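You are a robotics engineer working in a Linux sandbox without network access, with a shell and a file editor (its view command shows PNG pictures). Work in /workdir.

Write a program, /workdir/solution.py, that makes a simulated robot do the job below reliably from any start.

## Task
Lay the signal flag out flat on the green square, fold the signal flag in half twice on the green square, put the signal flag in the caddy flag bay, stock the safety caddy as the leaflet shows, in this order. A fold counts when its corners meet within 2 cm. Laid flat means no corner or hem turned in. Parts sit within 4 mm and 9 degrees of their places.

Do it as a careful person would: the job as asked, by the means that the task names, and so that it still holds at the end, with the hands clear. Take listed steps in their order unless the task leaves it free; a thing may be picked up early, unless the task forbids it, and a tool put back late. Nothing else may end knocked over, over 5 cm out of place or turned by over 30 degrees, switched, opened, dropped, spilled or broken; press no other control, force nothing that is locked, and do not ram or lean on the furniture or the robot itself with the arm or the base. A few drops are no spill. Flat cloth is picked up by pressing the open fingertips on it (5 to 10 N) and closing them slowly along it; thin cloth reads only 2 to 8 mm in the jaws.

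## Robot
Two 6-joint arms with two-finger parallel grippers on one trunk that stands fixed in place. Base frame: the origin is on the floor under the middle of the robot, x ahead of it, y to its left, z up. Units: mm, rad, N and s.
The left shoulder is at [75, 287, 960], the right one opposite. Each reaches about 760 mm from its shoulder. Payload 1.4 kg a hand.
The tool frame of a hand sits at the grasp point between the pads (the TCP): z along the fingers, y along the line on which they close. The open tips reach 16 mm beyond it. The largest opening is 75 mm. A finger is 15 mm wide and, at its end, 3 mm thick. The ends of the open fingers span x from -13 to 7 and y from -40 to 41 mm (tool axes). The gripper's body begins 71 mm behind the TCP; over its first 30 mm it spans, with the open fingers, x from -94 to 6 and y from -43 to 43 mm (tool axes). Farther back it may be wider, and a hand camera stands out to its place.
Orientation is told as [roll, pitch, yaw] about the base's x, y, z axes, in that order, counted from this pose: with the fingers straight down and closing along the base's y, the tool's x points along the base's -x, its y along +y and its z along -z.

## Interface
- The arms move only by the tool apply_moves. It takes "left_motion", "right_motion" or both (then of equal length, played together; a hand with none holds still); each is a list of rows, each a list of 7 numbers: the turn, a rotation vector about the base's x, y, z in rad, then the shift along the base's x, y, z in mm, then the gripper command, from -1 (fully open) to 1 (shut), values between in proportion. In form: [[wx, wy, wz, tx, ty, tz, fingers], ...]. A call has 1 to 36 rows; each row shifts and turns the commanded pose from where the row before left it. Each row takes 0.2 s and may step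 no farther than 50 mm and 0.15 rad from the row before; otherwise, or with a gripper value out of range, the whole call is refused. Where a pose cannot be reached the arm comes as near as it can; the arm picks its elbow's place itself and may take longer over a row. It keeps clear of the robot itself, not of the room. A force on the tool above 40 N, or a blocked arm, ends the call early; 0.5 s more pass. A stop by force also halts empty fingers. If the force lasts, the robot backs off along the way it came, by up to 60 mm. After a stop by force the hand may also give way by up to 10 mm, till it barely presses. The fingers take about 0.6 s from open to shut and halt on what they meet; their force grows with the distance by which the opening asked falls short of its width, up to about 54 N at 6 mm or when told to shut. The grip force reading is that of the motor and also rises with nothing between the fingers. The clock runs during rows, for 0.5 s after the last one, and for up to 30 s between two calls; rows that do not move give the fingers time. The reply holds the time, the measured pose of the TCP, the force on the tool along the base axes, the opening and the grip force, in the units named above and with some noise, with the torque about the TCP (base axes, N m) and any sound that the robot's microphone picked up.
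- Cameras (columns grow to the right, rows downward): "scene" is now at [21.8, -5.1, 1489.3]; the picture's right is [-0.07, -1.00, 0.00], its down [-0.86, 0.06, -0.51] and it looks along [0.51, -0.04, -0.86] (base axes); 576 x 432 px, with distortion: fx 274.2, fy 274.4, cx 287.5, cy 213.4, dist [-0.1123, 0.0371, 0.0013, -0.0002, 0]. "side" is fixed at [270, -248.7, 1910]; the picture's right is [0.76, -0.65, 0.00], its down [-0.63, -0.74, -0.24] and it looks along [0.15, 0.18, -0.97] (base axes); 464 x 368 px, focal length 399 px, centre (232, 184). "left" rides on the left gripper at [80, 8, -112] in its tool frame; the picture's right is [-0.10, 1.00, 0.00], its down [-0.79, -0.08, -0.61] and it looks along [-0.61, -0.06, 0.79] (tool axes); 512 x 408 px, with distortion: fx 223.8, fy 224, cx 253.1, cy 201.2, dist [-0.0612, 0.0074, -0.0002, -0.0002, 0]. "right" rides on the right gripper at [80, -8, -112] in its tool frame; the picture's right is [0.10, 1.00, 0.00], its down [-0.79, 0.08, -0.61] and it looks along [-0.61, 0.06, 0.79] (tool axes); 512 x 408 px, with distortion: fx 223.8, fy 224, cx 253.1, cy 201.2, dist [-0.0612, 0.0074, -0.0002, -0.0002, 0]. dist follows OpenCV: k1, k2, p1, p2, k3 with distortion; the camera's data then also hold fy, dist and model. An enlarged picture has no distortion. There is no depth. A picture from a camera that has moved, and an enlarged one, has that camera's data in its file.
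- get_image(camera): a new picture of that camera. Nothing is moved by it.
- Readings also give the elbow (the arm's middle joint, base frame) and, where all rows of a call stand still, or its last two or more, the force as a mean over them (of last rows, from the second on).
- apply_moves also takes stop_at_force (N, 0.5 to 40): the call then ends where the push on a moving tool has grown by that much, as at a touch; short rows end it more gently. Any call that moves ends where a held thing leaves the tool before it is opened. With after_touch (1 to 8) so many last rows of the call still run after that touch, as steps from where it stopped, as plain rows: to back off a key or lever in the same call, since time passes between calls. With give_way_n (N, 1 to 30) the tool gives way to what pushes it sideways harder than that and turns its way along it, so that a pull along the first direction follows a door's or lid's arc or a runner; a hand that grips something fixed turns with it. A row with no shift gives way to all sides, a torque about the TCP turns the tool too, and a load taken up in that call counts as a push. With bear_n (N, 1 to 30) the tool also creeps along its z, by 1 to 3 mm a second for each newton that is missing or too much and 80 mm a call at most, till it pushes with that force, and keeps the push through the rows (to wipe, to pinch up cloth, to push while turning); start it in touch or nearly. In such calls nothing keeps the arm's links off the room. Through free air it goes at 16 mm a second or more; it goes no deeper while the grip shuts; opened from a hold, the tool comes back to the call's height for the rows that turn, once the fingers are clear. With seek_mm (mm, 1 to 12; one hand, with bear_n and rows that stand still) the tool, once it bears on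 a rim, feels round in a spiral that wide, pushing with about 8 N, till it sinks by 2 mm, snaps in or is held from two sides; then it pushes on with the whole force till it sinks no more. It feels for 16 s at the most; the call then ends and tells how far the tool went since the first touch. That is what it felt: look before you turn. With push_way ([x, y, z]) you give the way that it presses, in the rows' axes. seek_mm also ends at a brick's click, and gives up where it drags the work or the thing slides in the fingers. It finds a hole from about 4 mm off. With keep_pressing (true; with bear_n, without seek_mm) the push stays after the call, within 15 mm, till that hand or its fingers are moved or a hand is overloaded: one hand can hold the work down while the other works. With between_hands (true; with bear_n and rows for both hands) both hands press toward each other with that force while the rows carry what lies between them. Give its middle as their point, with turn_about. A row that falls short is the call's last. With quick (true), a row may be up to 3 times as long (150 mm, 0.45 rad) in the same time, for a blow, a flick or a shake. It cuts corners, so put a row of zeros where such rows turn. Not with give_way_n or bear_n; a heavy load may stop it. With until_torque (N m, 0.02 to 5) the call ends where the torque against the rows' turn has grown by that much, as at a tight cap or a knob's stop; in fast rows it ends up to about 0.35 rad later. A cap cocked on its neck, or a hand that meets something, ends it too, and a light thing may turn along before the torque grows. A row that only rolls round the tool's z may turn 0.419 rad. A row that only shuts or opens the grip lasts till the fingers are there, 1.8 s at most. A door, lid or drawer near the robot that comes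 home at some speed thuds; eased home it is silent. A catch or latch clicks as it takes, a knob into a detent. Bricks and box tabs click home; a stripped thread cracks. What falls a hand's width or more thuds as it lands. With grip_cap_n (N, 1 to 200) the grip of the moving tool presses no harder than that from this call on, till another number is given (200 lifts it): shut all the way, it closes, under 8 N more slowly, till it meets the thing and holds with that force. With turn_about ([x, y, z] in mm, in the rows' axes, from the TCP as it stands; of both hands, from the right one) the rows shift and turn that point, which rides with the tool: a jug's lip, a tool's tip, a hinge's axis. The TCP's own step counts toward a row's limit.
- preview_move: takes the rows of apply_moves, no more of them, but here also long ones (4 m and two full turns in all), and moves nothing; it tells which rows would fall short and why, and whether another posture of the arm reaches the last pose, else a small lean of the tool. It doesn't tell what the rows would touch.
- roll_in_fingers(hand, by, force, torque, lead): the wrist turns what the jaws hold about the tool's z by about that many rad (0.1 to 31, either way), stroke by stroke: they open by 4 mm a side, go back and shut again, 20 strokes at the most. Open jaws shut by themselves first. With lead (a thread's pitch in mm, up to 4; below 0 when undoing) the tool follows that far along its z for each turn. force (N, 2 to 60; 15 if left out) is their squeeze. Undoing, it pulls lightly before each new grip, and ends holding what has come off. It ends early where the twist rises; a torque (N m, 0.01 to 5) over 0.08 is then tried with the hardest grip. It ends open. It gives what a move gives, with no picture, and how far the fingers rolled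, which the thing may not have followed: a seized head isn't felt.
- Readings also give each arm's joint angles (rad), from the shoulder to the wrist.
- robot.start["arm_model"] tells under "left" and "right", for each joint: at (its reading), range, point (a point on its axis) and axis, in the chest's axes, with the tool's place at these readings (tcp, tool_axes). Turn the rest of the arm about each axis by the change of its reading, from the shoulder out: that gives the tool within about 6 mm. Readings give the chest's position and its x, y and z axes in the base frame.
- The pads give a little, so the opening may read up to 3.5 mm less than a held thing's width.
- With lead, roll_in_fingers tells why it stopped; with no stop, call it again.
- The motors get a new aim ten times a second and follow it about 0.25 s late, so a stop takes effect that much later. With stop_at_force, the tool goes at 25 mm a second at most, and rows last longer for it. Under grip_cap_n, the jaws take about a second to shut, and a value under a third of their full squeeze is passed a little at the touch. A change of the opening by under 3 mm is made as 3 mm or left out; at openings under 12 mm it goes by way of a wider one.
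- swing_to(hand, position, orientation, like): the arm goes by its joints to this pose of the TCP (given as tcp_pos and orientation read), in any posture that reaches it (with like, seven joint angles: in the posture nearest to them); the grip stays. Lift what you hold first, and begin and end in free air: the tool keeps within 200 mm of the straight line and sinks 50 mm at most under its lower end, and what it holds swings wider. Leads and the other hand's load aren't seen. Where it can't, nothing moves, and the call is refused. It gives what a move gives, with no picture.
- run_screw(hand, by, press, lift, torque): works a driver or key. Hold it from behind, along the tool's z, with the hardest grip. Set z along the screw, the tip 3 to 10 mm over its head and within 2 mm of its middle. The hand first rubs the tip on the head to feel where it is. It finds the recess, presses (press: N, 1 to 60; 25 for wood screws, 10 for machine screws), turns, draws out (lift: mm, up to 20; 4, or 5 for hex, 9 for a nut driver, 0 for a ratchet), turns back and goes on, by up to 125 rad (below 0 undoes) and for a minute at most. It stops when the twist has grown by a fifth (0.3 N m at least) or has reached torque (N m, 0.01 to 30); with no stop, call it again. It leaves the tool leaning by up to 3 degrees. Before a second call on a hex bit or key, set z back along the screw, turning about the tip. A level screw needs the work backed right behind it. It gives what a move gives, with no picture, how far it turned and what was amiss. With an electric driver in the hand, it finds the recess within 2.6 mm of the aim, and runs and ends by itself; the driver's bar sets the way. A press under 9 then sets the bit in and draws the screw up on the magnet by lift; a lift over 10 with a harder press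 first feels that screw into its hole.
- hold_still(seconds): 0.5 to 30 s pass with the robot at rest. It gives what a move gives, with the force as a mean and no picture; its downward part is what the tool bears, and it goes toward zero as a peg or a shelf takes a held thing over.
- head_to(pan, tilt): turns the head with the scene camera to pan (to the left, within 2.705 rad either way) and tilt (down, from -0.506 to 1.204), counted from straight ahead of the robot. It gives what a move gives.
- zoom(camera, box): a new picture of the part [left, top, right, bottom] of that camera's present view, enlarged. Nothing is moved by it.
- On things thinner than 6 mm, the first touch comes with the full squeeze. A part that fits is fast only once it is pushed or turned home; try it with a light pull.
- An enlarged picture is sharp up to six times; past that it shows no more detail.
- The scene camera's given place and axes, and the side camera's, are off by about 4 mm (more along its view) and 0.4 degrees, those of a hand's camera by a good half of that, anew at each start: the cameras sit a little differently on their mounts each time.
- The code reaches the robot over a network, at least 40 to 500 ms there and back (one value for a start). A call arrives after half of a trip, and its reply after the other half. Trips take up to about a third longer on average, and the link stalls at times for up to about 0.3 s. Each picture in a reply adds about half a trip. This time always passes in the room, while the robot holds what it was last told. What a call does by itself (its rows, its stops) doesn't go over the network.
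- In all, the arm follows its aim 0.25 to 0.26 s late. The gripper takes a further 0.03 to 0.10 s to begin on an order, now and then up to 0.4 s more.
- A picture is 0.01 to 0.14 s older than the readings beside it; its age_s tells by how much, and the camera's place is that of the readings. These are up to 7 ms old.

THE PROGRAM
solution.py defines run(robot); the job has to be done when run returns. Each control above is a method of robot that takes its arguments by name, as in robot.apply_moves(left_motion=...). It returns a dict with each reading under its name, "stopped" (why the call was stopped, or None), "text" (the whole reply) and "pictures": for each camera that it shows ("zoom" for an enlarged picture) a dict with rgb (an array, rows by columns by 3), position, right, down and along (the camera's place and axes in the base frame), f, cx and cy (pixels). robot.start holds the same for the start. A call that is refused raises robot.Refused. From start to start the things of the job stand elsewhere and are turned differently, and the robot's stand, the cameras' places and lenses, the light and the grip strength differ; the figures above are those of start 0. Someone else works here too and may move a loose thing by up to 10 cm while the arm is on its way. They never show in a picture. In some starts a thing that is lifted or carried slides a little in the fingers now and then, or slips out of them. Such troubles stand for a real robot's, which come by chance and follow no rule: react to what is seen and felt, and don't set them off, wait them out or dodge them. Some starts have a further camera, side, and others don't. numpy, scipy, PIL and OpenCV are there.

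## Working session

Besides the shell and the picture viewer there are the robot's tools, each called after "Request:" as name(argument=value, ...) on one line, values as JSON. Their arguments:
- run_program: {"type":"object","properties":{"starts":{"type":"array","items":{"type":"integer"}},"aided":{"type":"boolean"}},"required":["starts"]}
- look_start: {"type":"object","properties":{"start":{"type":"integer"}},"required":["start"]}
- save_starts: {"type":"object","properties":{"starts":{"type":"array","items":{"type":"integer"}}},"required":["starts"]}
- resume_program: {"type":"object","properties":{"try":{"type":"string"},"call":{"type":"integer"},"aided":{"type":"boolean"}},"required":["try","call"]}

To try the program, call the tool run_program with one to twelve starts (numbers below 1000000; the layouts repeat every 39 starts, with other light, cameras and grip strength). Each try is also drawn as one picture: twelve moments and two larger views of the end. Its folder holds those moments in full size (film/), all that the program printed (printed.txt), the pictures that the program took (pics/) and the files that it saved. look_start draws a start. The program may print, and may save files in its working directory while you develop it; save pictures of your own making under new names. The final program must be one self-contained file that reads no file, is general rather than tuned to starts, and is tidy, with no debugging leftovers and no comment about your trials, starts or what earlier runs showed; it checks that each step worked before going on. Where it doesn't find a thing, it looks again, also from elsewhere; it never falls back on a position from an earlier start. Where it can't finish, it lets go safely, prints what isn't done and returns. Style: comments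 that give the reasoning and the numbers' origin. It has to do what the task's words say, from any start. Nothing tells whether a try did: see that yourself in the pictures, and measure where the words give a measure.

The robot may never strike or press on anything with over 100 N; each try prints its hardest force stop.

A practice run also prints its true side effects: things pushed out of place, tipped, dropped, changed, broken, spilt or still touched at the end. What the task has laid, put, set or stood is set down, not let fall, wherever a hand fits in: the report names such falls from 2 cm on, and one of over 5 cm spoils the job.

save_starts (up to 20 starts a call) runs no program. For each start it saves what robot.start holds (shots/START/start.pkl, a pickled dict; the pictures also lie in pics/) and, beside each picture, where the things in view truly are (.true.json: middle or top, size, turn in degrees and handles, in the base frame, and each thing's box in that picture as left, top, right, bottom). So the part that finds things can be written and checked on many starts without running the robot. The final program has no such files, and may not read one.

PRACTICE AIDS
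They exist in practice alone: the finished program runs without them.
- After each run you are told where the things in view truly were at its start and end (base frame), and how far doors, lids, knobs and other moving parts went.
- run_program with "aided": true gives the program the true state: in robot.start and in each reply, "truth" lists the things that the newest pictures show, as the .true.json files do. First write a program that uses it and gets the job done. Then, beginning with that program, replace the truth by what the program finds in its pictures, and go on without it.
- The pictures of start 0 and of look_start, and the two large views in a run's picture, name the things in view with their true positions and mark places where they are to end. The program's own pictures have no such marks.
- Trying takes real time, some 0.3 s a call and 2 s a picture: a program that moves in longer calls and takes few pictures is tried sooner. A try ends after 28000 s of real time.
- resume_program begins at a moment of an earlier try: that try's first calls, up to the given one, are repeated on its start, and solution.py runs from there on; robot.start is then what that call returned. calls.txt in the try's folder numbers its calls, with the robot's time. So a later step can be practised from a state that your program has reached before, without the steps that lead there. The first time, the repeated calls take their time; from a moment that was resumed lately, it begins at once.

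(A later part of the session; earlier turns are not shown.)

```bash
cd /workdir && cat dev/pair.py && python3 dev/pair.py 139 && python3 dev/pair.py 137 | tail -40; ls runs/137_start*/ | head -40; sed -n 120,200p dev/devhead.py
```

```text
import re,glob,sys,numpy as np
np.set_printoptions(precision=0,suppress=True,linewidth=200)
def C(l):
    m=re.findall(r'(-?\d+),(-?\d+),(-?\d+)',l); return np.array(m,float) if len(m)==4 else None
S={}
for d in [d for a in sys.argv[1:] for d in sorted(glob.glob('runs/%s_start*'%a))]:
    r={};L=open(d+'/log.txt').read().split('\n'); ex=''
    for l in L:
        if 'FOLDED' in l and C(l) is not None: last=C(l)
        if 'MARK one' in l or 'MARK fold the flag once' in l: r['one']=last
        for t in ('hang','laid1','hang2','laid2','hang3'):
            if '   %s '%t in l: r[t]=C(l)
        if 'MARK two' in l: r['two']=last
        if 'BAY' in l: r['bay']=C(l)
        if "'far'" in l: ex+=l[l.index('{'):]
        if 'RIDGE' in l or 'rose' in l: ex+=l[9:]
    print(d[5:],ex)
    for k,c in r.items():
        if c is None: continue
        cm=(c[0]+c[3]-c[1]-c[2])/2; g=lambda i,j:np.linalg.norm(c[i]-c[j])
        row=np.r_[cm,c[0]-c[3],c[1]-c[2]]; S.setdefault(k,[]).append(row)
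        print('   %6s'%k,'c',cm,'ad',c[0]-c[3],'bc',c[1]-c[2],'' if k[0] in 'oh' else 'two %d four %d six %d'%(max(g(0,1),g(3,2)),max(g(0,1),g(3,2),g(0,3),g(1,2)),max(g(i,j) for i in range(4) for j in range(4))))
np.set_printoptions(precision=1)
for k,v in S.items(): print(k,len(v),np.mean(v,0),np.std(v,0))
139_start40 {'fly': 4, 'bias': 6, 'skew': 0.01, 'far': 20, 'rise': 22, 'limit': 245, 'seconds': 1560} RIDGE dx dy -8.48 -6.75 turn 0.55 shift 0.56 rose 7.82 21.88
      one c [-10. 373.   5.] ad [  0.  10. -10.] bc [3. 2. 0.] 
     hang c [-23.  15.  -6.] ad [  2. -14. -16.] bc [-6.  4. -6.] 
    laid1 c [-14.   8.   2.] ad [-2. 16. -6.] bc [-6.  9.  1.] two 17 four 17 six 26
    hang2 c [-18.  18.  -4.] ad [ -2. -22. -21.] bc [-7.  6. -8.] 
      two c [-13.   6.   4.] ad [ 1. 16. -8.] bc [-5.  5.  1.] two 17 four 17 six 22
139_start51 {'fly': 4, 'bias': 6, 'skew': 0.01, 'far': 10, 'rise': 22, 'limit': 245, 'seconds': 1560} RIDGE dx dy -8.0 -2.91 turn 0.49 shift 2.29 rose 8.39 21.92
      one c [-10. 374.  -0.] ad [-10.  16.   0.] bc [ 2.  7. -1.] 
     hang c [-15.  22.   7.] ad [ -1. -13. -22.] bc [-7.  8. -2.] 
    laid1 c [-8. -4.  1.] ad [-4. 22. -2.] bc [-9.  6.  0.] two 16 four 22 six 22
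    hang2 c [-8. 16. 10.] ad [  3.  -7. -21.] bc [-8.  3. -6.] 
      two c [ -6. -10.   2.] ad [-2. 21. -3.] bc [-9.  4.  0.] two 21 four 21 six 23
139_start52 {'fly': 4, 'bias': 6, 'skew': 0.01, 'far': 20, 'rise': 22, 'limit': 245, 'seconds': 1560}
139_start56 {'fly': 4, 'bias': 6, 'skew': 0.01, 'far': 20, 'rise': 22, 'limit': 245, 'seconds': 1560} RIDGE dx dy 1.09 -9.02 turn -0.76 shift -0.46 rose 8.64 20.22
      one c [ 10. 374.   2.] ad [-1. -2.  0.] bc [-14.   3.   0.] 
     hang c [-8. 14. -2.] ad [ 3. -7.  0.] bc [-18.  18.   0.] 
    laid1 c [-7.  8.  2.] ad [ 2. -2.  0.] bc [-28.  11.   0.] two 26 four 30 six 30
    hang2 c [-6. 19.  0.] ad [ 3. -3. -1.] bc [-26.  27.  -9.] 
      two c [-6.  4.  4.] ad [ 2. -1.  0.] bc [-27.  14.   1.] two 23 four 30 six 30
139_start64 {'fly': 4, 'bias': 6, 'skew': 0.01, 'far': 20, 'rise': 22, 'limit': 245, 'seconds': 1560} RIDGE dx dy 3.43 -8.28 turn -1.08 shift -0.12 rose 8.24 20.92
      one c [  8. 376.  -0.] ad [-10.   6.   0.] bc [-7.  7. -1.] 
     hang c [ 2. 16. 12.] ad [ -8. -26. -19.] bc [-9.  3.  0.] 
    laid1 c [ 18. -16.  -0.] ad [-8. 24.  0.] bc [-9.  0.  1.] two 32 four 32 six 38
    hang2 c [-2. 12. 12.] ad [ -4. -21. -20.] bc [-9.  3.  1.] 
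      two c [  8. -13.   0.] ad [-8. 19.  0.] bc [-9. -1.  1.] two 24 four 24 six 27
139_start66 {'fly': 4, 'bias': 6, 'skew': 0.01, 'far': 20, 'rise': 32, 'limit': 245, 'seconds': 1560} RIDGE dx dy 7.88 -8.67 turn -1.69 shift -0.3 rose 7.24 31.96
      one c [ 30. 374.   0.] ad [-2.  8. -1.] bc [9. 6. 0.] 
     hang c [ 8. 16. 14.] ad [ -5. -29. -13.] bc [-6.  6.  1.] 
    laid1 c [ 17. -12.   0.] ad [-1. 13. -1.] bc [-1. -3.  1.] two 26 four 26 six 26
    hang2 c [ 7. 12. 10.] ad [  1. -21. -11.] bc [1. 0. 6.] 
      two c [ 10. -10.   2.] ad [ 1.  8. -5.] bc [ 4. -9.  0.] two 22 four 22 six 22
139_start70 {'fly': 4, 'bias': 6, 'skew': 0.01, 'far': 20, 'rise': 32, 'limit': 245, 'seconds': 1560} RIDGE dx dy -2.74 -9.81 turn -0.23 shift -0.81 rose 5.99 31.83
      one c [ -3. 375.   2.] ad [-1.  4. -3.] bc [1. 4. 0.] 
     hang c [-11.  15.   3.] ad [ -1. -12. -15.] bc [-7. 18. -1.] 
    laid1 c [-9.  4.  2.] ad [-1.  9. -1.] bc [-5.  2.  0.] two 11 four 11 six 15
    hang2 c [-11.  20.   2.] ad [  1. -12. -14.] bc [-5. 13.  1.] 
      two c [-7. -1.  2.] ad [-1. 13. -2.] bc [-1. -3.  1.] two 11 four 13 six 13
139_start71 {'fly': 4, 'bias': 6, 'skew': 0.01, 'far': 10, 'rise': 22, 'limit': 245, 'seconds': 1560} RIDGE dx dy -11.94 -0.73 turn 1.03 shift 3.27 rose 8.14 22.05
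      one c [  4. 376.  -0.] ad [-3.  6.  0.] bc [-2.  3. -1.] 
     hang c [-6. 18. 11.] ad [  1. -10. -11.] bc [-10.   3.  -1.] 
    laid1 c [  2. -10.   0.] ad [-1.  9.  0.] bc [-11.   2.   1.] two 13 four 13 six 17
    hang2 c [-8. 11.  6.] ad [  1. -12. -11.] bc [-16.  10.  -4.] 
      two c [  2. -11.   2.] ad [ 1.  9. -4.] bc [-13.   1.   1.] two 16 four 16 six 18
139_start73 {'fly': 4, 'bias': 6, 'skew': 0.01, 'far': 10, 'rise': 32, 'limit': 245, 'seconds': 1560} RIDGE dx dy -3.24 -1.66 turn -0.16 shift 2.85 rose 8.14 32.46
      one c [  7. 377.  -0.] ad [-11.   4.   0.] bc [-9.  4. -1.] 
     hang c [ 2. 34. 11.] ad [  1. -25. -15.] bc [-14.  16.  -3.] 
    laid1 c [ 2. -8.  2.] ad [-2. 14. -1.] bc [-17.   2.   0.] two 15 four 17 six 19
    hang2 c [-8. 11.  6.] ad [  1. -11. -13.] bc [-18.   3.  -2.] 
      two c [-2. -8.  1.] ad [-1. 10. -1.] bc [-14.   1.   1.] two 15 four 15 six 15
139_start75 {'fly': 4, 'bias': 6, 'skew': 0.01, 'far': 10, 'rise': 22, 'limit': 245, 'seconds': 1560} RIDGE dx dy 14.85 -14.29 turn -2.65 shift -2.83 rose 9.03 22.33
      one c [ 14. 374.  -0.] ad [ 4.  5. -4.] bc [19. 10. -5.] 
     hang c [12. 30. 10.] ad [  7. -28. -18.] bc [12.  5.  2.] 
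    laid1 c [16. -4.  1.] ad [-3. 21. -2.] bc [10.  0.  0.] two 26 four 26 six 26
    hang2 c [12.  4.  9.] ad [  1.  -6. -18.] bc [9. 3. 2.] 
      two c [14. -2.  2.] ad [-1. 18. -3.] bc [11. -4.  0.] two 24 four 24 six 24
139_start77 {'fly': 4, 'bias': 6, 'skew': 0.01, 'far': 10, 'rise': 32, 'limit': 245, 'seconds': 1560} RIDGE dx dy -21.84 0.8 turn 2.39 shift 3.96 rose 7.85 32.14
      one c [  4. 374.   8.] ad [ 2.  7. -6.] bc [ 7.  4. -1.] 
     hang c [-11.  36.   5.] ad [  3. -19. -14.] bc [1. 4. 2.] 
    laid1 c [-12.   6.   8.] ad [5. 7. 0.] bc [-5.  3.  0.] two 19 four 19 six 19
    hang2 c [-8. 28. -1.] ad [  7. -14.  -8.] bc [-1. 12.  2.] 
      two c [-8.  2.  8.] ad [ 5.  6. -6.] bc [-2. -1.  1.] two 16 four 16 six 16
139_start79 {'fly': 4, 'bias': 6, 'skew': 0.01, 'far': 20, 'rise': 22, 'limit': 245, 'seconds': 1560} RIDGE dx dy 3.13 -7.44 turn -1.04 shift 0.25 rose 7.42 22.26
      one c [ -6. 374.   0.] ad [ 1.  4. -1.] bc [ 4. -1. -1.] 
     hang c [-6. 22.  7.] ad [  1.  -9. -14.] bc [-1. 10. -2.] 
    laid1 c [ 2. -4.  3.] ad [-3. 14. -4.] bc [-4.  7.  0.] two 8 four 14 six 16
    hang2 c [-4. 18.  9.] ad [ 7. -7. -8.] bc [ -9.   4. -10.] 
      two c [ 1. -6.  3.] ad [ 6.  6. -4.] bc [-10.  11.   0.] two 12 four 14 six 16
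one 11 [  4.5 374.6   1.3  -2.8   6.2  -2.3   1.2   4.5  -1. ] [11.   1.1  2.5  5.   4.2  3.1  8.7  2.8  1.3]
hang 11 [ -5.3  21.9   6.6   0.3 -17.5 -14.3  -5.9   8.6  -0.9] [9.6 7.8 5.9 3.9 7.8 5.4 7.6 5.7 2.2]
laid1 11 [ 0.5 -2.9  1.9 -1.6 13.4 -1.5 -7.7  3.5  0.4] [11.2  7.9  2.2  3.1  7.2  1.8  9.1  4.   0.5]
hang2 11 [ -5.   15.4   5.3   1.7 -12.4 -13.3  -8.1   7.6  -2.5] [8.  6.  5.1 3.1 6.3 6.1 9.1 7.3 5.1]
two 11 [-0.5 -4.4  2.8  0.3 11.4 -3.3 -6.8  1.6  0.6] [8.1 6.4 2.  3.5 6.4 2.4 9.6 6.3 0.5]
137_start71 {'fly': 4, 'bias': 6, 'skew': -0.006, 'far': -3, 'shake': 'z', 'limit': 620}
      one c [ 16. 375.   0.] ad [-6.  6. -1.] bc [ 0.  4. -1.] 
     hang c [ 0. 16. 10.] ad [  3. -10.  -7.] bc [-4. 17.  0.] 
      two c [ 2. -4.  2.] ad [1. 4. 0.] bc [-12.   3.   1.] two 10 four 12 six 12
      bay c [  9. -12.   2.] ad [-3.  9.  0.] bc [-7. -3.  1.] two 19 four 19 six 20
137_start73 {'fly': 4, 'bias': 6, 'skew': -0.006, 'far': -3, 'shake': 'y', 'limit': 620}
      one c [ -4. 376.   2.] ad [-5.  3. -2.] bc [-4.  4. -1.] 
     hang c [ 0. 22.  4.] ad [ -9. -14. -15.] bc [-16.   4.  -2.] 
      two c [4. 8. 2.] ad [-3.  9. -3.] bc [-30.  12.   0.] two 19 four 32 six 32
      bay c [10.  6.  2.] ad [-8. 11. -2.] bc [-29.   8.   1.] two 21 four 30 six 30
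137_start74 {'fly': 4, 'bias': 6, 'skew': -0.006, 'far': 12, 'shake': 'y', 'limit': 620}
      one c [ 15. 352.   4.] ad [-3.  1. -9.] bc [3. 9. 0.] 
     hang c [-15.  28.   7.] ad [ 9. -5. -9.] bc [-9. 27. -1.] 
      two c [-18.   2.   4.] ad [ 4.  5. -7.] bc [-13.   1.   1.] two 27 four 27 six 27
      bay c [-14.  -1.   3.] ad [-2.  9. -7.] bc [ 0. -9.  3.] two 18 four 18 six 18
137_start75 {'fly': 4, 'bias': 6, 'skew': -0.006, 'far': -3, 'shake': 'x', 'limit': 620}
137_start76 {'fly': 4, 'bias': 6, 'skew': -0.006, 'far': 12, 'shake': 'x', 'limit': 620}
      one c [  2. 376.   6.] ad [4. 3. 1.] bc [-1. -1.  0.] 
     hang c [-6. 15.  8.] ad [  5.  -2. -12.] bc [-11.   6.  -5.] 
      two c [-4. -3.  4.] ad [5. 9. 1.] bc [-12.   5.   1.] two 14 four 14 six 14
      bay c [  0. -10.   4.] ad [ 1. 14.  1.] bc [-1. -1.  1.] two 17 four 17 six 17
137_start77 {'fly': 4, 'bias': 6, 'skew': -0.006, 'far': -3, 'shake': 'z', 'limit': 620}
      one c [  1. 374.   0.] ad [ 0.  0. -1.] bc [-4.  1. -1.] 
     hang c [-4. 22.  8.] ad [ -4. -15.  -6.] bc [-6. 28. -9.] 
      two c [-4. -2.  2.] ad [2. 3. 0.] bc [-21.  18.   0.] two 16 four 27 six 27
      bay c [  3. -12.   3.] ad [2. 6. 0.] bc [-12.  13.   0.] two 19 four 19 six 23
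137_start78 {'fly': 4, 'bias': 6, 'skew': -0.006, 'far': -3, 'shake': 'x', 'limit': 620}
      one c [-31. 374.   4.] ad [ 6. 13. -8.] bc [ 6.  6. -1.] 
     hang c [-19.  22.  10.] ad [ 13. -31. -18.] bc [-1.  4.  1.] 
      two c [-16.  -4.   5.] ad [ 4. 18. -5.] bc [-5.  1.  1.] two 24 four 24 six 24
      bay c [-10.  -8.   5.] ad [ 4. 17. -4.] bc [ 0. -4.  0.] two 22 four 22 six 22
137_start79 {'fly': 4, 'bias': 6, 'skew': -0.006, 'far': 12, 'shake': 'x', 'limit': 620}
      one c [-22. 376.   2.] ad [-4.  7. -4.] bc [-1.  4. -1.] 
     hang c [-32.  32. -18.] ad [ -2. -12. -14.] bc [-13.  29.  -5.] 
      two c [-22.  24.  -0.] ad [-10.  17.   0.] bc [-15.   2.   1.] two 37 four 37 six 48
      bay c [-27.  18.   2.] ad [-7. 15. -5.] bc [-9. -4.  1.] two 37 four 37 six 41
one 11 [ -2.3 372.2   2.4   0.2   3.7  -4.1   0.5   4.5  -0.7] [16.3  7.   2.3  4.8  4.2  4.2  3.6  2.9  0.4]
hang 11 [ -9.7  22.2   6.3   4.2 -15.5 -10.   -7.   15.2  -2. ] [10.6  5.5  8.8  6.7  9.1  5.2  4.7  9.2  3.1]
two 11 [ -7.   -0.1   2.5   3.1   7.8  -2.3 -13.5   5.    0.8] [9.2 9.1 1.6 6.7 6.  2.7 6.5 5.  0.4]
bay 11 [-1.8 -5.7  2.7 -0.1 10.9 -2.7 -7.1 -0.9  1.1] [11.4  9.8  1.1  7.7  6.4  2.7  8.1  5.9  0.8]
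runs/137_start61/:
calls.txt
film
film.png
log.txt
pics
printed.txt
s061_spread.pkl
s061_spread.png
s072_spread.pkl
s072_spread.png
s084_spread.pkl
s084_spread.png
s095_spread.pkl
s095_spread.png
s106_hung.pkl
s106_hung.png
s115_back.pkl
s115_back.png
s120_spread.pkl
s120_spread.png
s131_spread.pkl
s131_spread.png
s142_spread.pkl
s142_spread.png
s160_pinched.pkl
s160_pinched.png
s162_up.pkl
s162_up.png
s165_laid.pkl
s165_laid.png
s171_folded.pkl
s171_folded.png
s182_ridge.pkl
s182_ridge.png
s191_hang.pkl
s191_hang.png
s194_shaken.pkl
s194_shaken.png
s202_folded.pkl
            if 'MARK '+tag in l:
                n=int(l.split()[1][1:]); Counted(robot,n+1); b=_unflat(pickle.load(open(d+'/state_%d.pkl'%n,'rb')))
                e=length(b.left.read[0]-r['left_tcp_pos'])+length(b.right.read[0]-r['right_tcp_pos'])
                if best is None or e<best[0]: best=e,d,n
    e,d,n=best; b=restore(robot,os.path.basename(d),n); ROBOT.n+=1; s=int(d.split('start')[-1]); LOG('restored',d,n,e,time.strftime('%H:%M:%S'))
    return b,s
def right_only(robot):
    b=Bench(Counted(robot)); L,R=b.left,b.right
    b.park(L); b.park(R); b.survey(); C=lambda x,y:placed(b.caddy,(x,y))
    b.calibrate(R,[(C(60,-30),190,0),(C(40,-100),220,.6),(C(60,30),170,-.6),(C(-60,200),170,0),(C(-120,120),150,.5),(C(60,0),130,0)])
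    return b
def DEV_keep(view,tag,extra=None):
    tag=tag.replace(' ','_'); _keep(view,tag)
    if extra is not None: pickle.dump(extra,open('x%03d_%s.pkl'%(ROBOT.n,tag),'wb'))
def _foot(b,name):
    t=ROBOT.truth.get(name)
    return None if not t else np.r_[world(b,t['centre']),t['foot_top_z'][0]]
def DEV_error(b,name,foot,axis):
    if name not in ROBOT.truth: return ''
    t=ROBOT.truth[name]; m=foot+axis*SHAPES[name].height/2; return 'err %s tilt %d'%(np.round(m-np.r_[world(b,t['centre']),t['centre'][2]],1),t['tilt'])
def DEV_over(b,name):
    if name not in ROBOT.truth: return ''
    t,c=ROBOT.truth[name],ROBOT.truth['safety caddy']; h=placed(np.r_[c['centre'][:2],math.radians(c['yaw']+90)],HOLES[name][:2])
    return 'true %s z %d tilt %d'%(np.round(t['centre'][:2]-h,1),t['foot_top_z'][0]-774,t['tilt'])
def stock_all(b):
    s=Stock(b)
    try:
        for name in SHAPES: s.stock(name); mark(s,name)
    except Failed as e: LOG('FAILED',e)
    return s
def DEV_drop(s,name,a,way):
    "practice only: let the part fall somewhere on its way"
    share=V.get('drops',{}).pop(name,None)
    if share is None: return False
    k=max(1,int(share*16)); s.arm.go(*a,step=15); rows=[]; at=s.arm.aimed
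    for pose in way[1:]:
        rows+=[s.arm.calibration.reading(*r[s.arm]) for r in divide({s.arm:at},{s.arm:pose},22)]; at=pose
    k=int(share*len(rows)); rows=rows[:k+3]; s.arm.play(rows,[0]*k+[60]*(len(rows)-k)); s.arm.fingers(0); LOG('DROPPED',name,share); return True
def DEV_error(b,name,foot,axis):
    if name not in ROBOT.truth: return ''
    t=ROBOT.truth[name]; m=foot+axis*SHAPES[name].height/2; return 'err %s tilt %d yaw %d/%d'%(np.round(m-np.r_[world(b,t['centre']),t['centre'][2]],1),t['tilt'],t['yaw'],np.degrees(heading(axis)))

def DEV_note(g,*a): g.note=a
def DEV_hand(b,arm,tag):
    if not ROBOT.truth: return
    v,_=b.hand_view(arm,arm.tip+np.array([[90,-30,0],[-90,-30,0],[90,90,-50],[-90,90,-50]])); _keep(v,'h'+tag); c,t=_tc(b); LOG('  ',tag,_show(c,t),'tip',arm.tip-[0,0,740])
def DEV_bay(b,v):
    _keep(v,'bay'); c,t=_tc(b)
    if t: LOG('BAY',_show(c,t),_gaps(c))
def DEV_trouble(e):
    import traceback; LOG('FAILED',repr(e),'' if isinstance(e,Failed) else traceback.format_exc())
def DEV_shake(b,arm):
    k=V.get('shake')
    if not k: return
    p,R=arm.aim
    if k=='x': rows=[(x,0,0) for x in (20,40,0,-40,0,40,0,-40,0,40,0,-30,0,15,0,0,0)]
    if k=='y': rows=[(0,x,0) for x in (20,40,0,-40,0,40,0,-40,0,40,0,-30,0,15,0,0,0)]
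    if k=='z': rows=[(0,0,x) for x in (25,45,-25,45,-25,45,-25,45,-25,45,0,0,0)]
    if k=='z': play({arm:([(p+r,R) for r in rows],[0]*len(rows))},longest=140,quick=True)
    else: arm.play([(p+r,R) for r in rows])
    arm.rest(1.0); DEV_truth(b,'shaken'); LOG('gap',arm.gap)
def DEV_near(b,arm,tag):
    if not ROBOT.truth: return
    v=b.close_up(at_height(arm.tip[:2]+np.array([[-100,-150],[-100,200],[100,200],[100,-150]]),0)); _keep(v,tag); c,t=_tc(b); LOG('  ',tag,_show(c,t),'tip',np.round(arm.tip-[0,0,740]),arm.gap)
def DEV_stages(b,arm,way):
    a=0
    for k in V.get('cuts',[])+[len(way)]:
        if not carry({arm:way[a:k]},step=10): return False
        if k<len(way) or V.get('cuts'): DEV_near(b,arm,'way%d'%k)
        a=k
    return True
```

```bash
cd /workdir && cat dev/hang.py; grep -A32 "MARK one" runs/139_start66/log.txt | cut -c1-200; tail -5 runs/139_start52/log.txt | cut -c1-200; grep -l " ridge " runs/*/log.txt | cut -d/ -f2 | cut -d_ -f1 | uniq -c
```

```text
import re,glob,sys,numpy as np
np.set_printoptions(precision=0,suppress=True,linewidth=200)
def C(l):
    m=re.findall(r'(-?\d+),(-?\d+),(-?\d+)',l); return np.array(m,float) if len(m)==4 else None
for d in [d for a in sys.argv[1:] for d in sorted(glob.glob('runs/%s_start*'%a))]:
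    r={};on=False;last=None
    try: L=open(d+'/log.txt').read().split('\n')
    except: continue
    for l in L:
        if 'FOLDED' in l and C(l) is not None: last=C(l)
        if 'MARK one' in l: on=True; r['one']=last
        if on and '   hang' in l: r['hang']=C(l)
        if 'MARK two' in l and on: r['two']=last; break
    if len(r)<3 or any(v is None for v in r.values()): continue
    o,h,t=r['one'],r['hang'],r['two']
    if max(np.linalg.norm(o[0]-o[3]),np.linalg.norm(o[1]-o[2]))>26: continue
    print(d[5:].replace('_start','/'),'one AD',(o[0]-o[3])[:2],'BC',(o[1]-o[2])[:2],'| hang AB',h[0]-h[1],'DC',h[3]-h[2],'z',h[:,2],'| two AB',t[0]-t[1],'DC',t[3]-t[2],'AD',(t[0]-t[3])[:2],'BC',(t[1]-t[2])[:2])
 856 #164 MARK one
 856 #164 spots [328.48 185.69] [401.67 181.74] [458.22 362.52] [434.02 -15.85]
 881 #169 down [-0.96  0.54  2.9 ] [ 1.04 -1.54 10.65]
 929 #172 pinched 2.2
 937 #173 carried [329.13 185.3  772.61] 2.2
 947 #175    ridge 435,341,0 415,18,0 406,13,0 437,333,0 top 39 open 0.39 Bw 99 Cw 109
 947 #175 RIDGE dx dy 7.88 -8.67 turn -1.69 shift -0.3
 962 #179 redown [-3.44  1.22  2.7 ]
1090 #183 carried [404.55 180.11 919.41] 2.2
1092 #184    hang 460,167,60 452,169,53 458,163,52 465,196,73 top 225 open 0.07 Bw -8 Cw -1
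1115 #185 carried [297.92 363.73 932.72] 2.2
1187 #187 carried [299.35  28.16 762.54] 2.2
1190 #188    laid1 363,140,0 346,144,1 347,147,0 364,127,1 top 68 open 0.16 tip [299.  28.  23.] 2.2
1204 #189 carried [300.66  19.18 752.99] 2.2
1245 #193 rose 7.24 31.96
1253 #194 gap 2.2
1286 #195 carried [299.42 353.68 962.89] 2.2
1288 #196    hang2 358,362,71 351,361,69 350,361,63 357,383,82 top 237 open 0.05 tip [299. 354. 223.] 2.2
1339 #198 carried [300.02  -2.55 762.51] 2.2
1367 #203 FOLDED [291.  55.  -7.] [139. 167.] 370,127,0 361,128,0 357,137,0 369,119,5 top 22 open 0.22 {'AD': 9, 'BC': 10, 'AB': 9, 'DC': 22, 'AC': 16, 'BD': 13}
1367 #203 MARK two
 986 #193 tow [-116.94  -10.08] [331.28 215.15] [275.61 114.36] [392.53 124.61   0.09] 0.0
1008 #198 down [ 0.52 -0.01  3.65] [ 0.65 -2.26  8.4 ]
1034 #199 glided [0.63 3.08 3.57] [-2.   2.1  3.9]
1048 #203 SPREAD [394. 131.   1.] reach [376, 372, 370, 368, 368] flat err [3.3 4.5 0.2] | 241,315,0 251,-58,0 547,-43,0 535,319,0 top 11 open 0.96
1048 #203 MARK flat
     10 118
     12 122
     12 132
     11 137
      1 138
     11 139
```

```bash
cd /workdir && cat > dev/ridge2.py <<'E'
import re,glob,sys,numpy as np
np.set_printoptions(precision=1,suppress=True,linewidth=200)
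def C(l):
    m=re.findall(r'(-?\d+),(-?\d+),(-?\d+)',l); return np.array(m,float) if len(m)==4 else None
def vs(l): return [np.array(x.split(),float) for x in re.findall(r'\[([^\]]*)\]',l)]
rows=[]
for d in [d for a in sys.argv[1:] for d in sorted(glob.glob('runs/%s_start*'%a))]:
    r={};on=False
    for l in open(d+'/log.txt').read().split('\n'):
        if 'FOLDED' in l and C(l) is not None: last=C(l)
        if 'MARK one' in l and 'one' not in r: r['one']=last;on=True
        if on and 'spots' in l and 'sp' not in r: r['sp']=vs(l)
        if on and ' down ' in l and 'down' not in r: r['down']=vs(l)[0]
        if on and ' redown ' in l: r['redown']=vs(l)[0]
        for t in ('ridge','hang','laid1'):
            if on and '   %s '%t in l and t not in r: r[t]=C(l)
        if 'MARK two' in l and 'two' not in r: r['two']=last
    if 'two' not in r or 'ridge' not in r: continue
    s,m,h,f=r['sp']; u=(m-s)/np.linalg.norm(m-s); w=np.array([-u[1],u[0]])
    L=lambda c:np.c_[(c[:,:2]-m)@u,(c[:,:2]-m)@w]
    def dd(c): o=L(c); return np.array([(o[0,0]+o[3,0]-o[1,0]-o[2,0])/2,o[:,1].mean()*2])
    c=r.get('laid1',r['two']); cm=(c[0]+c[3]-c[1]-c[2])/2; o=L(r['one']); 
    eh=(L(np.array([h]))[0]-o[[0,3]].mean(0)); ef=(L(np.array([f]))[0]-o[[1,2]].mean(0))
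    hc=r['hang']; hc=(hc[0]+hc[3]-hc[1]-hc[2])/2
    print(d[5:],'before',dd(r['one']),'ridge',dd(r['ridge']),'hang',hc[0],'laid',cm[:2],'perc h',eh,'f',ef,'down',r['down'][:2],r.get('redown',np.zeros(2))[:2],'yaw %.1f'%np.degrees(np.arctan2(u[1],u[0])))
    rows.append(np.r_[dd(r['one']),dd(r['ridge']),hc[0],cm[:2],eh,ef,np.arctan2(u[1],u[0])*376])
R=np.array(rows); print(R.mean(0)); print(R.std(0)); np.set_printoptions(precision=2); print(np.corrcoef(R.T))
E
python3 dev/ridge2.py 137 139
```

```text
137_start61 before [ -2.3 -16.3] ridge [-10.2 -13.3] hang -7.5 laid [-13.5  -9.5] perc h [3.1 6.2] f [ 3.1 -1.9] down [-0.5  0.3] [-1.8  1.2] yaw -4.6
137_start66 before [ -5.7 -12.4] ridge [-7.6 -9.1] hang -15.5 laid [-7.5 -7.5] perc h [2.9 0.5] f [-0.6 -0.1] down [ 1.1 -0.1] [-3.2  1.3] yaw 0.5
137_start68 before [ -1.9 -13.3] ridge [ 0.  -6.3] hang 7.5 laid [ 9.  -7.5] perc h [-0.5  2.2] f [-0.1 -0.9] down [0.3 0.5] [-4.1  0.2] yaw 1.2
137_start70 before [ -5.1 -13.8] ridge [-19.   -5.6] hang -16.5 laid [-8.5  2.5] perc h [3.7 2.1] f [ 0.9 -0.3] down [-1.3  0.5] [-1.6  1.3] yaw 0.8
137_start71 before [ -2.7 -13.6] ridge [-8.  -5.3] hang 0.5 laid [ 2.5 -4.5] perc h [1.6 1.4] f [1.1 0.1] down [0.2 0.3] [-3.5  1.8] yaw -2.9
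137_start73 before [ -0.1 -11.4] ridge [-8.7 -2.4] hang 0.5 laid [4.5 7.5] perc h [1.5 1.3] f [ 3.7 -1.9] down [0.2 0.2] [-1.5  0.5] yaw 0.7
137_start74 before [ -8.2 -13. ] ridge [-13.1  -9.1] hang -15.0 laid [-17.5   2. ] perc h [3.  5.4] f [-3.1 -4.4] down [ 0.1 -0.3] [-0.7  0. ] yaw -3.8
137_start76 before [ -6.9 -15.1] ridge [-14.3 -10. ] hang -6.0 laid [-4.5 -3. ] perc h [6.3 2. ] f [1.6 1.1] down [-2.1  0.1] [-3.   0.2] yaw -1.4
137_start77 before [  3.5 -14.3] ridge [ -1.8 -11.9] hang -4.0 laid [-4.5 -2.5] perc h [-2.3  1.4] f [3.5 0.9] down [-2.4  0.2] [-2.3  0.1] yaw 0.4
137_start78 before [ -3.4 -15.5] ridge [-10.4  -9.7] hang -19.0 laid [-15.5  -3.5] perc h [4.4 4.5] f [ 3.4 -0.9] down [-0.3  0.4] [-1.4  0.7] yaw 4.2
137_start79 before [-7.7 -8.2] ridge [-16.2  -6.3] hang -31.5 laid [-21.5  24.5] perc h [ 7.8 -1.3] f [ 2.4 -2.5] down [-0.2 -0.7] [-3.3  0.6] yaw 2.3
139_start40 before [  2.5 -18.3] ridge [-8.8 -6.2] hang -23.0 laid [-14.    7.5] perc h [3.8 5.6] f [2.5 0.6] down [-0.6  0.3] [-4.  0.] yaw 1.8
139_start51 before [  2.2 -15.8] ridge [-8.2 -2. ] hang -15.0 laid [-8.5 -4. ] perc h [2.6 6.5] f [ 0.9 -2.7] down [-1.4  0.3] [-2.2  0.8] yaw 1.9
139_start56 before [ 10.7 -15.3] ridge [ 1.2 -9.8] hang -8.5 laid [-7.   8.5] perc h [0.2 2.4] f [7.1 0.9] down [-1.8 -0. ] [-2.1  0.8] yaw 0.0
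139_start64 before [  3.  -15.6] ridge [ 4.  -8.3] hang 1.5 laid [ 17.5 -16. ] perc h [4.4 3.2] f [3.6 0.5] down [-0.8  0.1] [-3.1  0.4] yaw -0.7
139_start66 before [  9.3 -12.9] ridge [ 8.1 -8.6] hang 7.5 laid [ 17. -12.] perc h [-0.9  2.5] f [ 4.6 -1.6] down [-1.   0.5] [-3.4  1.2] yaw -3.1
139_start70 before [  5.3 -13.3] ridge [ -2.5 -10.2] hang -11.0 laid [-9.   3.5] perc h [-1.   1.4] f [ 0.5 -0.2] down [-0.4 -0.1] [-2.3  0.6] yaw 1.3
139_start71 before [  3.  -13.4] ridge [-11.8  -0.1] hang -5.5 laid [ 2.  -9.5] perc h [1. 2.] f [ 0.2 -0.6] down [-1.  -0.1] [-2.5  1.1] yaw -0.2
139_start73 before [  4.9 -11.6] ridge [-2.9 -2.4] hang 1.5 laid [ 1.5 -8. ] perc h [4.5 0.9] f [ 5.6 -1.3] down [-0.2 -0.3] [-2.2  0.5] yaw -0.3
139_start75 before [ 13.4 -16. ] ridge [ 14.5 -13.7] hang 11.5 laid [15.5 -4.5] perc h [-1.6  5.5] f [ 8.  -1.5] down [0.1 1. ] [-2.4  0.3] yaw -0.2
139_start77 before [  2.6 -15.6] ridge [-21.8   0.8] hang -11.0 laid [-12.   6.] perc h [3.  4.2] f [ 1.8 -0.6] down [-1.3  0.2] [-1.8 -0.1] yaw -0.1
139_start79 before [  1.6 -12.8] ridge [ 3.3 -7.4] hang -6.0 laid [ 2.5 -3.5] perc h [4.8 0.6] f [2.6 0.1] down [-0.7  0.2] [-2.   0.2] yaw 1.1
[  0.8 -14.   -6.1  -7.1  -7.5  -3.2  -1.5   2.4   2.8   2.4  -0.8  -0.4]
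[ 5.8  2.1  8.7  3.9 10.3 10.9  8.6  2.6  2.   2.5  1.3 13.3]
[[ 1.   -0.32  0.72 -0.08  0.54  0.55 -0.21 -0.63  0.18  0.72  0.22  0.01]
 [-0.32  1.   -0.1   0.23 -0.08 -0.01  0.32  0.19 -0.79 -0.17 -0.35  0.06]
 [ 0.72 -0.1   1.   -0.46  0.68  0.74 -0.44 -0.54  0.01  0.57  0.14 -0.07]
 [-0.08  0.23 -0.46  1.   -0.11 -0.03  0.14  0.23 -0.14 -0.25 -0.14  0.21]
 [ 0.54 -0.08  0.68 -0.11  1.    0.89 -0.64 -0.58  0.    0.39  0.12 -0.41]
 [ 0.55 -0.01  0.74 -0.03  0.89  1.   -0.63 -0.44 -0.12  0.4   0.2  -0.22]
 [-0.21  0.32 -0.44  0.14 -0.64 -0.63  1.    0.27 -0.23 -0.01 -0.14  0.38]
 [-0.63  0.19 -0.54  0.23 -0.58 -0.44  0.27  1.   -0.13 -0.18 -0.09  0.15]
 [ 0.18 -0.79  0.01 -0.14  0.   -0.12 -0.23 -0.13  1.    0.02 -0.3  -0.19]
 [ 0.72 -0.17  0.57 -0.25  0.39  0.4  -0.01 -0.18  0.02  1.    0.24  0.08]
 [ 0.22 -0.35  0.14 -0.14  0.12  0.2  -0.14 -0.09 -0.3   0.24  1.    0.2 ]
 [ 0.01  0.06 -0.07  0.21 -0.41 -0.22  0.38  0.15 -0.19  0.08  0.2   1.  ]]
```

```bash
cd /workdir && cat > dev/fly2.py <<'E'
import re,glob,sys,numpy as np
np.set_printoptions(precision=1,suppress=True,linewidth=220)
def C(l):
    m=re.findall(r'(-?\d+),(-?\d+),(-?\d+)',l); return np.array(m,float) if len(m)==4 else None
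def vs(l): return [np.array(x.split(),float) for x in re.findall(r'\[([^\]]*)\]',l)]
rows=[]
for d in [d for a in sys.argv[1:] for d in sorted(glob.glob('runs/%s_start*'%a))]:
    r={};on=False
    try: LL=open(d+'/log.txt').read().split('\n')
    except: continue
    for l in LL:
        if 'SPREAD' in l and 'sp' not in r: r['flat']=C(l); r['reach']=l[l.index('reach'):l.index('reach')+32]
        if 'spots' in l and 'sp' not in r: r['sp']=vs(l)
        if 'sp' in r and ' down ' in l and 'down' not in r: r['down']=vs(l)
        for t in ('pinched','up'):
            if '   %s '%t in l and t not in r: r[t]=C(l)
        if 'FOLDED' in l and C(l) is not None and 'one' not in r and 'sp' in r: r['one']=C(l)
    if 'one' not in r or r['flat'] is None or len(r['sp'])!=2 or len(r['down'])<4: continue
    f,o=r['flat'],r['one']; h,y=r['sp']; ad=o[0]-o[3]; bc=o[1]-o[2]
    if np.linalg.norm(bc)>45: continue
    u=(f[3]-f[0])[:2]; u/=np.linalg.norm(u)
    eh=(h-(f[0]+f[3])[:2]/2)@u; ey=(y-(f[1]+f[2])[:2]/2)@u
    p=r.get('pinched'); px=[((p[0]+p[3]-f[0]-f[3])[:2]/2)@u,((p[1]+p[2]-f[1]-f[2])[:2]/2)@u] if p is not None else [np.nan]*2
    print(d[5:].ljust(12),'hoist e %5.1f dn %5.1f mv %5.1f'%(eh,r['down'][0][0],px[0]),'ad',ad[:2],'| fly e %5.1f dn %5.1f mv %5.1f'%(ey,r['down'][2][0],px[1]),'bc',bc[:2],'w',round(np.linalg.norm(f[2]-f[1])),'z',f[1:3,2],r['reach'],y)
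    rows.append([eh,r['down'][0][0],*ad[:2],ey,r['down'][2][0],*bc[:2],np.linalg.norm(f[2]-f[1]),*y])
R=np.array(rows); print(R.mean(0)); print(R.std(0)); np.set_printoptions(precision=2); print(np.corrcoef(R.T))
E
python3 dev/fly2.py 135 136 137 139
```

```text
135_start22  hoist e   1.0 dn  -1.1 mv   1.5 ad [4. 6.] | fly e   2.3 dn  -0.2 mv   2.5 bc [7. 7.] w 305 z [0. 1.] reach [374, 376, 378, 378, 378]  [ 427.1 -100.2]
135_start24  hoist e   0.2 dn   0.7 mv   0.5 ad [1. 0.] | fly e   1.7 dn  -0.5 mv   1.0 bc [-4.  1.] w 305 z [0. 0.] reach [378, 378, 378, 378, 378]  [391.2  64.8]
135_start25  hoist e   0.5 dn  -0.7 mv   4.4 ad [ 1. 13.] | fly e   0.7 dn   0.8 mv   2.9 bc [-2.  3.] w 305 z [0. 0.] reach [376, 378, 378, 378, 376]  [469.2  55.1]
135_start26  hoist e   1.2 dn  -0.8 mv   0.5 ad [5. 3.] | fly e   1.4 dn  -0.8 mv   3.5 bc [4. 3.] w 305 z [0. 0.] reach [376, 378, 378, 378, 376]  [428.1 -48. ]
135_start27  hoist e   1.3 dn  -0.9 mv   2.0 ad [5. 0.] | fly e   2.2 dn   0.4 mv   4.0 bc [-1.  3.] w 305 z [0. 0.] reach [378, 378, 378, 378, 378]  [395.6   0.8]
135_start29  hoist e   2.6 dn  -1.4 mv   0.0 ad [6. 6.] | fly e   3.5 dn   1.4 mv   3.5 bc [ 5. -1.] w 305 z [0. 0.] reach [376, 376, 374, 372, 372]  [432.    2.6]
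135_start30  hoist e   3.9 dn  -0.5 mv   2.4 ad [-44.   8.] | fly e   1.8 dn   0.2 mv   1.5 bc [-6.  0.] w 298 z [0. 0.] reach [378, 372, 368, 364, 360]  [406.5  10.9]
135_start31  hoist e  -0.4 dn   1.3 mv  -2.0 ad [-2.  8.] | fly e   1.8 dn   0.0 mv   3.5 bc [7. 7.] w 305 z [0. 1.] reach [376, 378, 378, 378, 378]  [428.5  -0.5]
135_start32  hoist e   0.3 dn  -1.0 mv   1.0 ad [4. 1.] | fly e   1.4 dn   0.5 mv   1.0 bc [-3.  4.] w 305 z [0. 1.] reach [378, 380, 380, 380, 378]  [395.3 -48.2]
135_start33  hoist e   1.4 dn  -0.9 mv   0.1 ad [4. 7.] | fly e   1.0 dn   0.2 mv   2.0 bc [-2.  6.] w 304 z [0. 0.] reach [376, 376, 374, 374, 374]  [430.6 110.9]
136_start10  hoist e   0.7 dn   0.2 mv  -1.1 ad [ -1. -11.] | fly e  -6.1 dn   0.3 mv  -4.1 bc [13. -6.] w 305 z [0. 0.] reach [376, 376, 376, 376, 376]  [436.7   3.7]
136_start11  hoist e   2.4 dn  -0.9 mv  -3.0 ad [ 2. -9.] | fly e  -8.2 dn  -0.0 mv  -2.5 bc [ 4. -3.] w 305 z [0. 0.] reach [378, 378, 378, 378, 378]  [390.1  -0.2]
136_start12  hoist e  -0.9 dn  -1.5 mv -10.5 ad [6. 2.] | fly e  -8.9 dn   0.8 mv  -1.0 bc [-3.  0.] w 305 z [0. 0.] reach [378, 378, 378, 378, 378]  [392.   -1.6]
136_start13  hoist e   0.6 dn   0.9 mv   4.4 ad [-6. -7.] | fly e  -5.8 dn  -1.4 mv  -5.1 bc [ 6. -7.] w 305 z [0. 0.] reach [378, 378, 378, 378, 378]  [399.  -46.8]
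136_start15  hoist e  -5.6 dn  -1.1 mv  -0.6 ad [-4. -1.] | fly e   1.6 dn   0.0 mv  -8.1 bc [10. -8.] w 305 z [0. 0.] reach [376, 376, 378, 378, 378]  [406.5 -52.4]
136_start16  hoist e   7.1 dn   0.4 mv  -6.0 ad [  4. -10.] | fly e -10.9 dn   2.3 mv  -4.0 bc [  4. -10.] w 304 z [0. 0.] reach [360, 360, 360, 358, 356]  [540.2  59.5]
136_start17  hoist e  -3.3 dn  -0.7 mv  -5.0 ad [-2. -5.] | fly e  -3.0 dn   1.9 mv  -4.0 bc [11. -2.] w 305 z [0. 0.] reach [370, 370, 372, 372, 370]  [480.3 -46. ]
136_start18  hoist e -11.5 dn  -0.6 mv  -0.0 ad [-13.  -2.] | fly e   6.1 dn  -0.3 mv  -2.0 bc [-3. -7.] w 304 z [0. 2.] reach [368, 372, 374, 376, 376]  [423.3 101.2]
136_start19  hoist e  -3.0 dn   0.9 mv  -8.5 ad [11. -1.] | fly e  -0.3 dn  -1.1 mv  -2.0 bc [ 2. -4.] w 305 z [0. 0.] reach [372, 376, 376, 378, 378]  [431.8   8.1]
136_start8   hoist e   5.4 dn  -1.0 mv  -5.5 ad [ 9. -7.] | fly e  -6.9 dn   0.5 mv  -6.5 bc [ 4. -2.] w 305 z [0. 0.] reach [376, 376, 374, 374, 372]  [431.6 106.3]
137_start61  hoist e  -0.2 dn  -0.9 mv  -0.5 ad [ 9. -4.] | fly e   4.8 dn   0.6 mv   3.0 bc [7. 9.] w 305 z [0. 1.] reach [368, 374, 376, 378, 380]  [427.2 -93. ]
137_start66  hoist e   0.5 dn  -0.6 mv  -1.0 ad [5. 3.] | fly e   4.6 dn  -0.5 mv   3.5 bc [1. 3.] w 305 z [0. 0.] reach [378, 378, 378, 378, 378]  [398.4   8.9]
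137_start68  hoist e  -0.5 dn  -0.8 mv  -5.5 ad [-1.  7.] | fly e   3.5 dn   1.1 mv   2.5 bc [2. 6.] w 305 z [0. 0.] reach [378, 378, 378, 378, 378]  [431.2   3.5]
137_start70  hoist e  -0.8 dn  -1.3 mv   2.0 ad [-3.  2.] | fly e   4.0 dn  -0.2 mv   3.5 bc [-3.  4.] w 305 z [0. 0.] reach [376, 376, 378, 376, 376]  [432.5   7.2]
137_start71  hoist e  -0.5 dn  -1.4 mv   3.9 ad [-6.  6.] | fly e   4.2 dn   0.6 mv   2.4 bc [0. 4.] w 304 z [0. 0.] reach [378, 380, 380, 378, 378]  [397.  -49.4]
137_start73  hoist e  -0.9 dn  -0.2 mv   3.5 ad [-5.  3.] | fly e   3.2 dn  -0.2 mv   6.0 bc [-4.  4.] w 305 z [0. 0.] reach [380, 380, 380, 378, 378]  [401.8  53.4]
137_start74  hoist e   1.5 dn  -1.1 mv  -1.1 ad [-3.  1.] | fly e   3.9 dn  -0.5 mv  -0.3 bc [3. 9.] w 297 z [0. 0.] reach [356, 358, 358, 360, 360]  [421.7  74.2]
137_start76  hoist e  -0.5 dn   0.1 mv  -0.2 ad [4. 3.] | fly e   5.0 dn  -0.2 mv   4.9 bc [-1. -1.] w 305 z [0. 0.] reach [378, 378, 378, 378, 378]  [405. 102.]
137_start77  hoist e  -0.9 dn  -0.5 mv  -0.0 ad [0. 0.] | fly e   4.3 dn  -1.0 mv   2.5 bc [-4.  1.] w 304 z [0. 0.] reach [378, 378, 378, 378, 378]  [433.9  55.1]
137_start78  hoist e   5.9 dn   1.0 mv   5.0 ad [ 6. 13.] | fly e   3.9 dn  -0.6 mv   1.0 bc [6. 6.] w 305 z [0. 0.] reach [378, 376, 376, 374, 372]  [487.4  56.5]
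137_start79  hoist e  -0.2 dn   1.0 mv   7.3 ad [-4.  7.] | fly e   4.8 dn  -1.1 mv   3.2 bc [-1.  4.] w 304 z [0. 0.] reach [378, 378, 378, 376, 376]  [433.4 103.2]
139_start40  hoist e   2.3 dn  -1.1 mv   nan ad [ 0. 10.] | fly e   4.3 dn  -0.4 mv   nan bc [3. 2.] w 305 z [0. 0.] reach [380, 378, 376, 374, 374]  [436.4 107.5]
139_start51  hoist e  -0.8 dn   0.1 mv   nan ad [-10.  16.] | fly e   4.0 dn  -0.3 mv   nan bc [2. 7.] w 305 z [0. 0.] reach [378, 378, 378, 376, 376]  [400.5   3.5]
139_start56  hoist e  -0.1 dn  -1.3 mv   nan ad [-1. -2.] | fly e   4.6 dn  -0.5 mv   nan bc [-14.   3.] w 305 z [0. 0.] reach [374, 376, 378, 378, 378]  [480.3 -41.7]
139_start64  hoist e   1.4 dn  -0.9 mv   nan ad [-10.   6.] | fly e   6.0 dn   0.4 mv   nan bc [-7.  7.] w 306 z [0. 0.] reach [376, 376, 378, 378, 378]  [480.5  57.8]
139_start66  hoist e  -0.2 dn  -0.6 mv   nan ad [-2.  8.] | fly e   4.2 dn  -0.1 mv   nan bc [9. 6.] w 305 z [0. 0.] reach [378, 378, 378, 378, 378]  [393.5   6.6]
139_start70  hoist e  -2.6 dn  -0.3 mv   nan ad [-1.  4.] | fly e   2.5 dn   0.2 mv   nan bc [1. 4.] w 305 z [0. 0.] reach [378, 378, 378, 378, 378]  [431.4   7.7]
139_start71  hoist e  -0.9 dn  -1.1 mv   nan ad [-3.  6.] | fly e   4.0 dn   0.2 mv   nan bc [-2.  3.] w 305 z [0. 0.] reach [380, 380, 378, 378, 378]  [398.2 -46.6]
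139_start73  hoist e  -0.7 dn  -0.2 mv   nan ad [-11.   4.] | fly e   4.7 dn  -0.5 mv   nan bc [-9.  4.] w 304 z [0. 1.] reach [378, 380, 380, 380, 380]  [397.3  57.4]
139_start75  hoist e  -0.0 dn   0.5 mv   nan ad [4. 5.] | fly e   3.9 dn  -0.4 mv   nan bc [19. 10.] w 305 z [0. 1.] reach [376, 378, 378, 378, 378]  [434.5   6.5]
139_start77  hoist e  -0.5 dn   0.4 mv   nan ad [2. 7.] | fly e   4.1 dn  -0.7 mv   nan bc [7. 4.] w 305 z [0. 0.] reach [374, 376, 376, 378, 378]  [431.   51.4]
139_start79  hoist e   0.8 dn  -0.6 mv   nan ad [1. 4.] | fly e   5.7 dn  -0.3 mv   nan bc [ 4. -1.] w 305 z [0. 0.] reach [378, 378, 378, 376, 376]  [429.1 101.8]
[  0.1  -0.4  -0.9   2.6   1.7   0.    1.7   2.  304.6 426.6  19.4]
[ 2.9  0.8  8.6  6.1  4.3  0.8  6.1  4.8  1.7 31.3 56.3]
[[ 1.    0.06  0.13  0.03 -0.33  0.2   0.05  0.13 -0.15  0.3   0.13]
 [ 0.06  1.    0.    0.04 -0.07 -0.37  0.27 -0.09  0.1   0.16  0.24]
 [ 0.13  0.    1.   -0.21 -0.19  0.05  0.32  0.05  0.52  0.15 -0.05]
 [ 0.03  0.04 -0.21  1.    0.63 -0.16 -0.14  0.63 -0.   -0.09  0.15]
 [-0.33 -0.07 -0.19  0.63  1.   -0.38 -0.24  0.58 -0.05 -0.15  0.1 ]
 [ 0.2  -0.37  0.05 -0.16 -0.38  1.    0.12 -0.17  0.05  0.37 -0.16]
 [ 0.05  0.27  0.32 -0.14 -0.24  0.12  1.   -0.06  0.15  0.08 -0.23]
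 [ 0.13 -0.09  0.05  0.63  0.58 -0.17 -0.06  1.   -0.08 -0.11 -0.09]
 [-0.15  0.1   0.52 -0.   -0.05  0.05  0.15 -0.08  1.    0.06 -0.15]
 [ 0.3   0.16  0.15 -0.09 -0.15  0.37  0.08 -0.11  0.06  1.    0.17]
 [ 0.13  0.24 -0.05  0.15  0.1  -0.16 -0.23 -0.09 -0.15  0.17  1.  ]]
```

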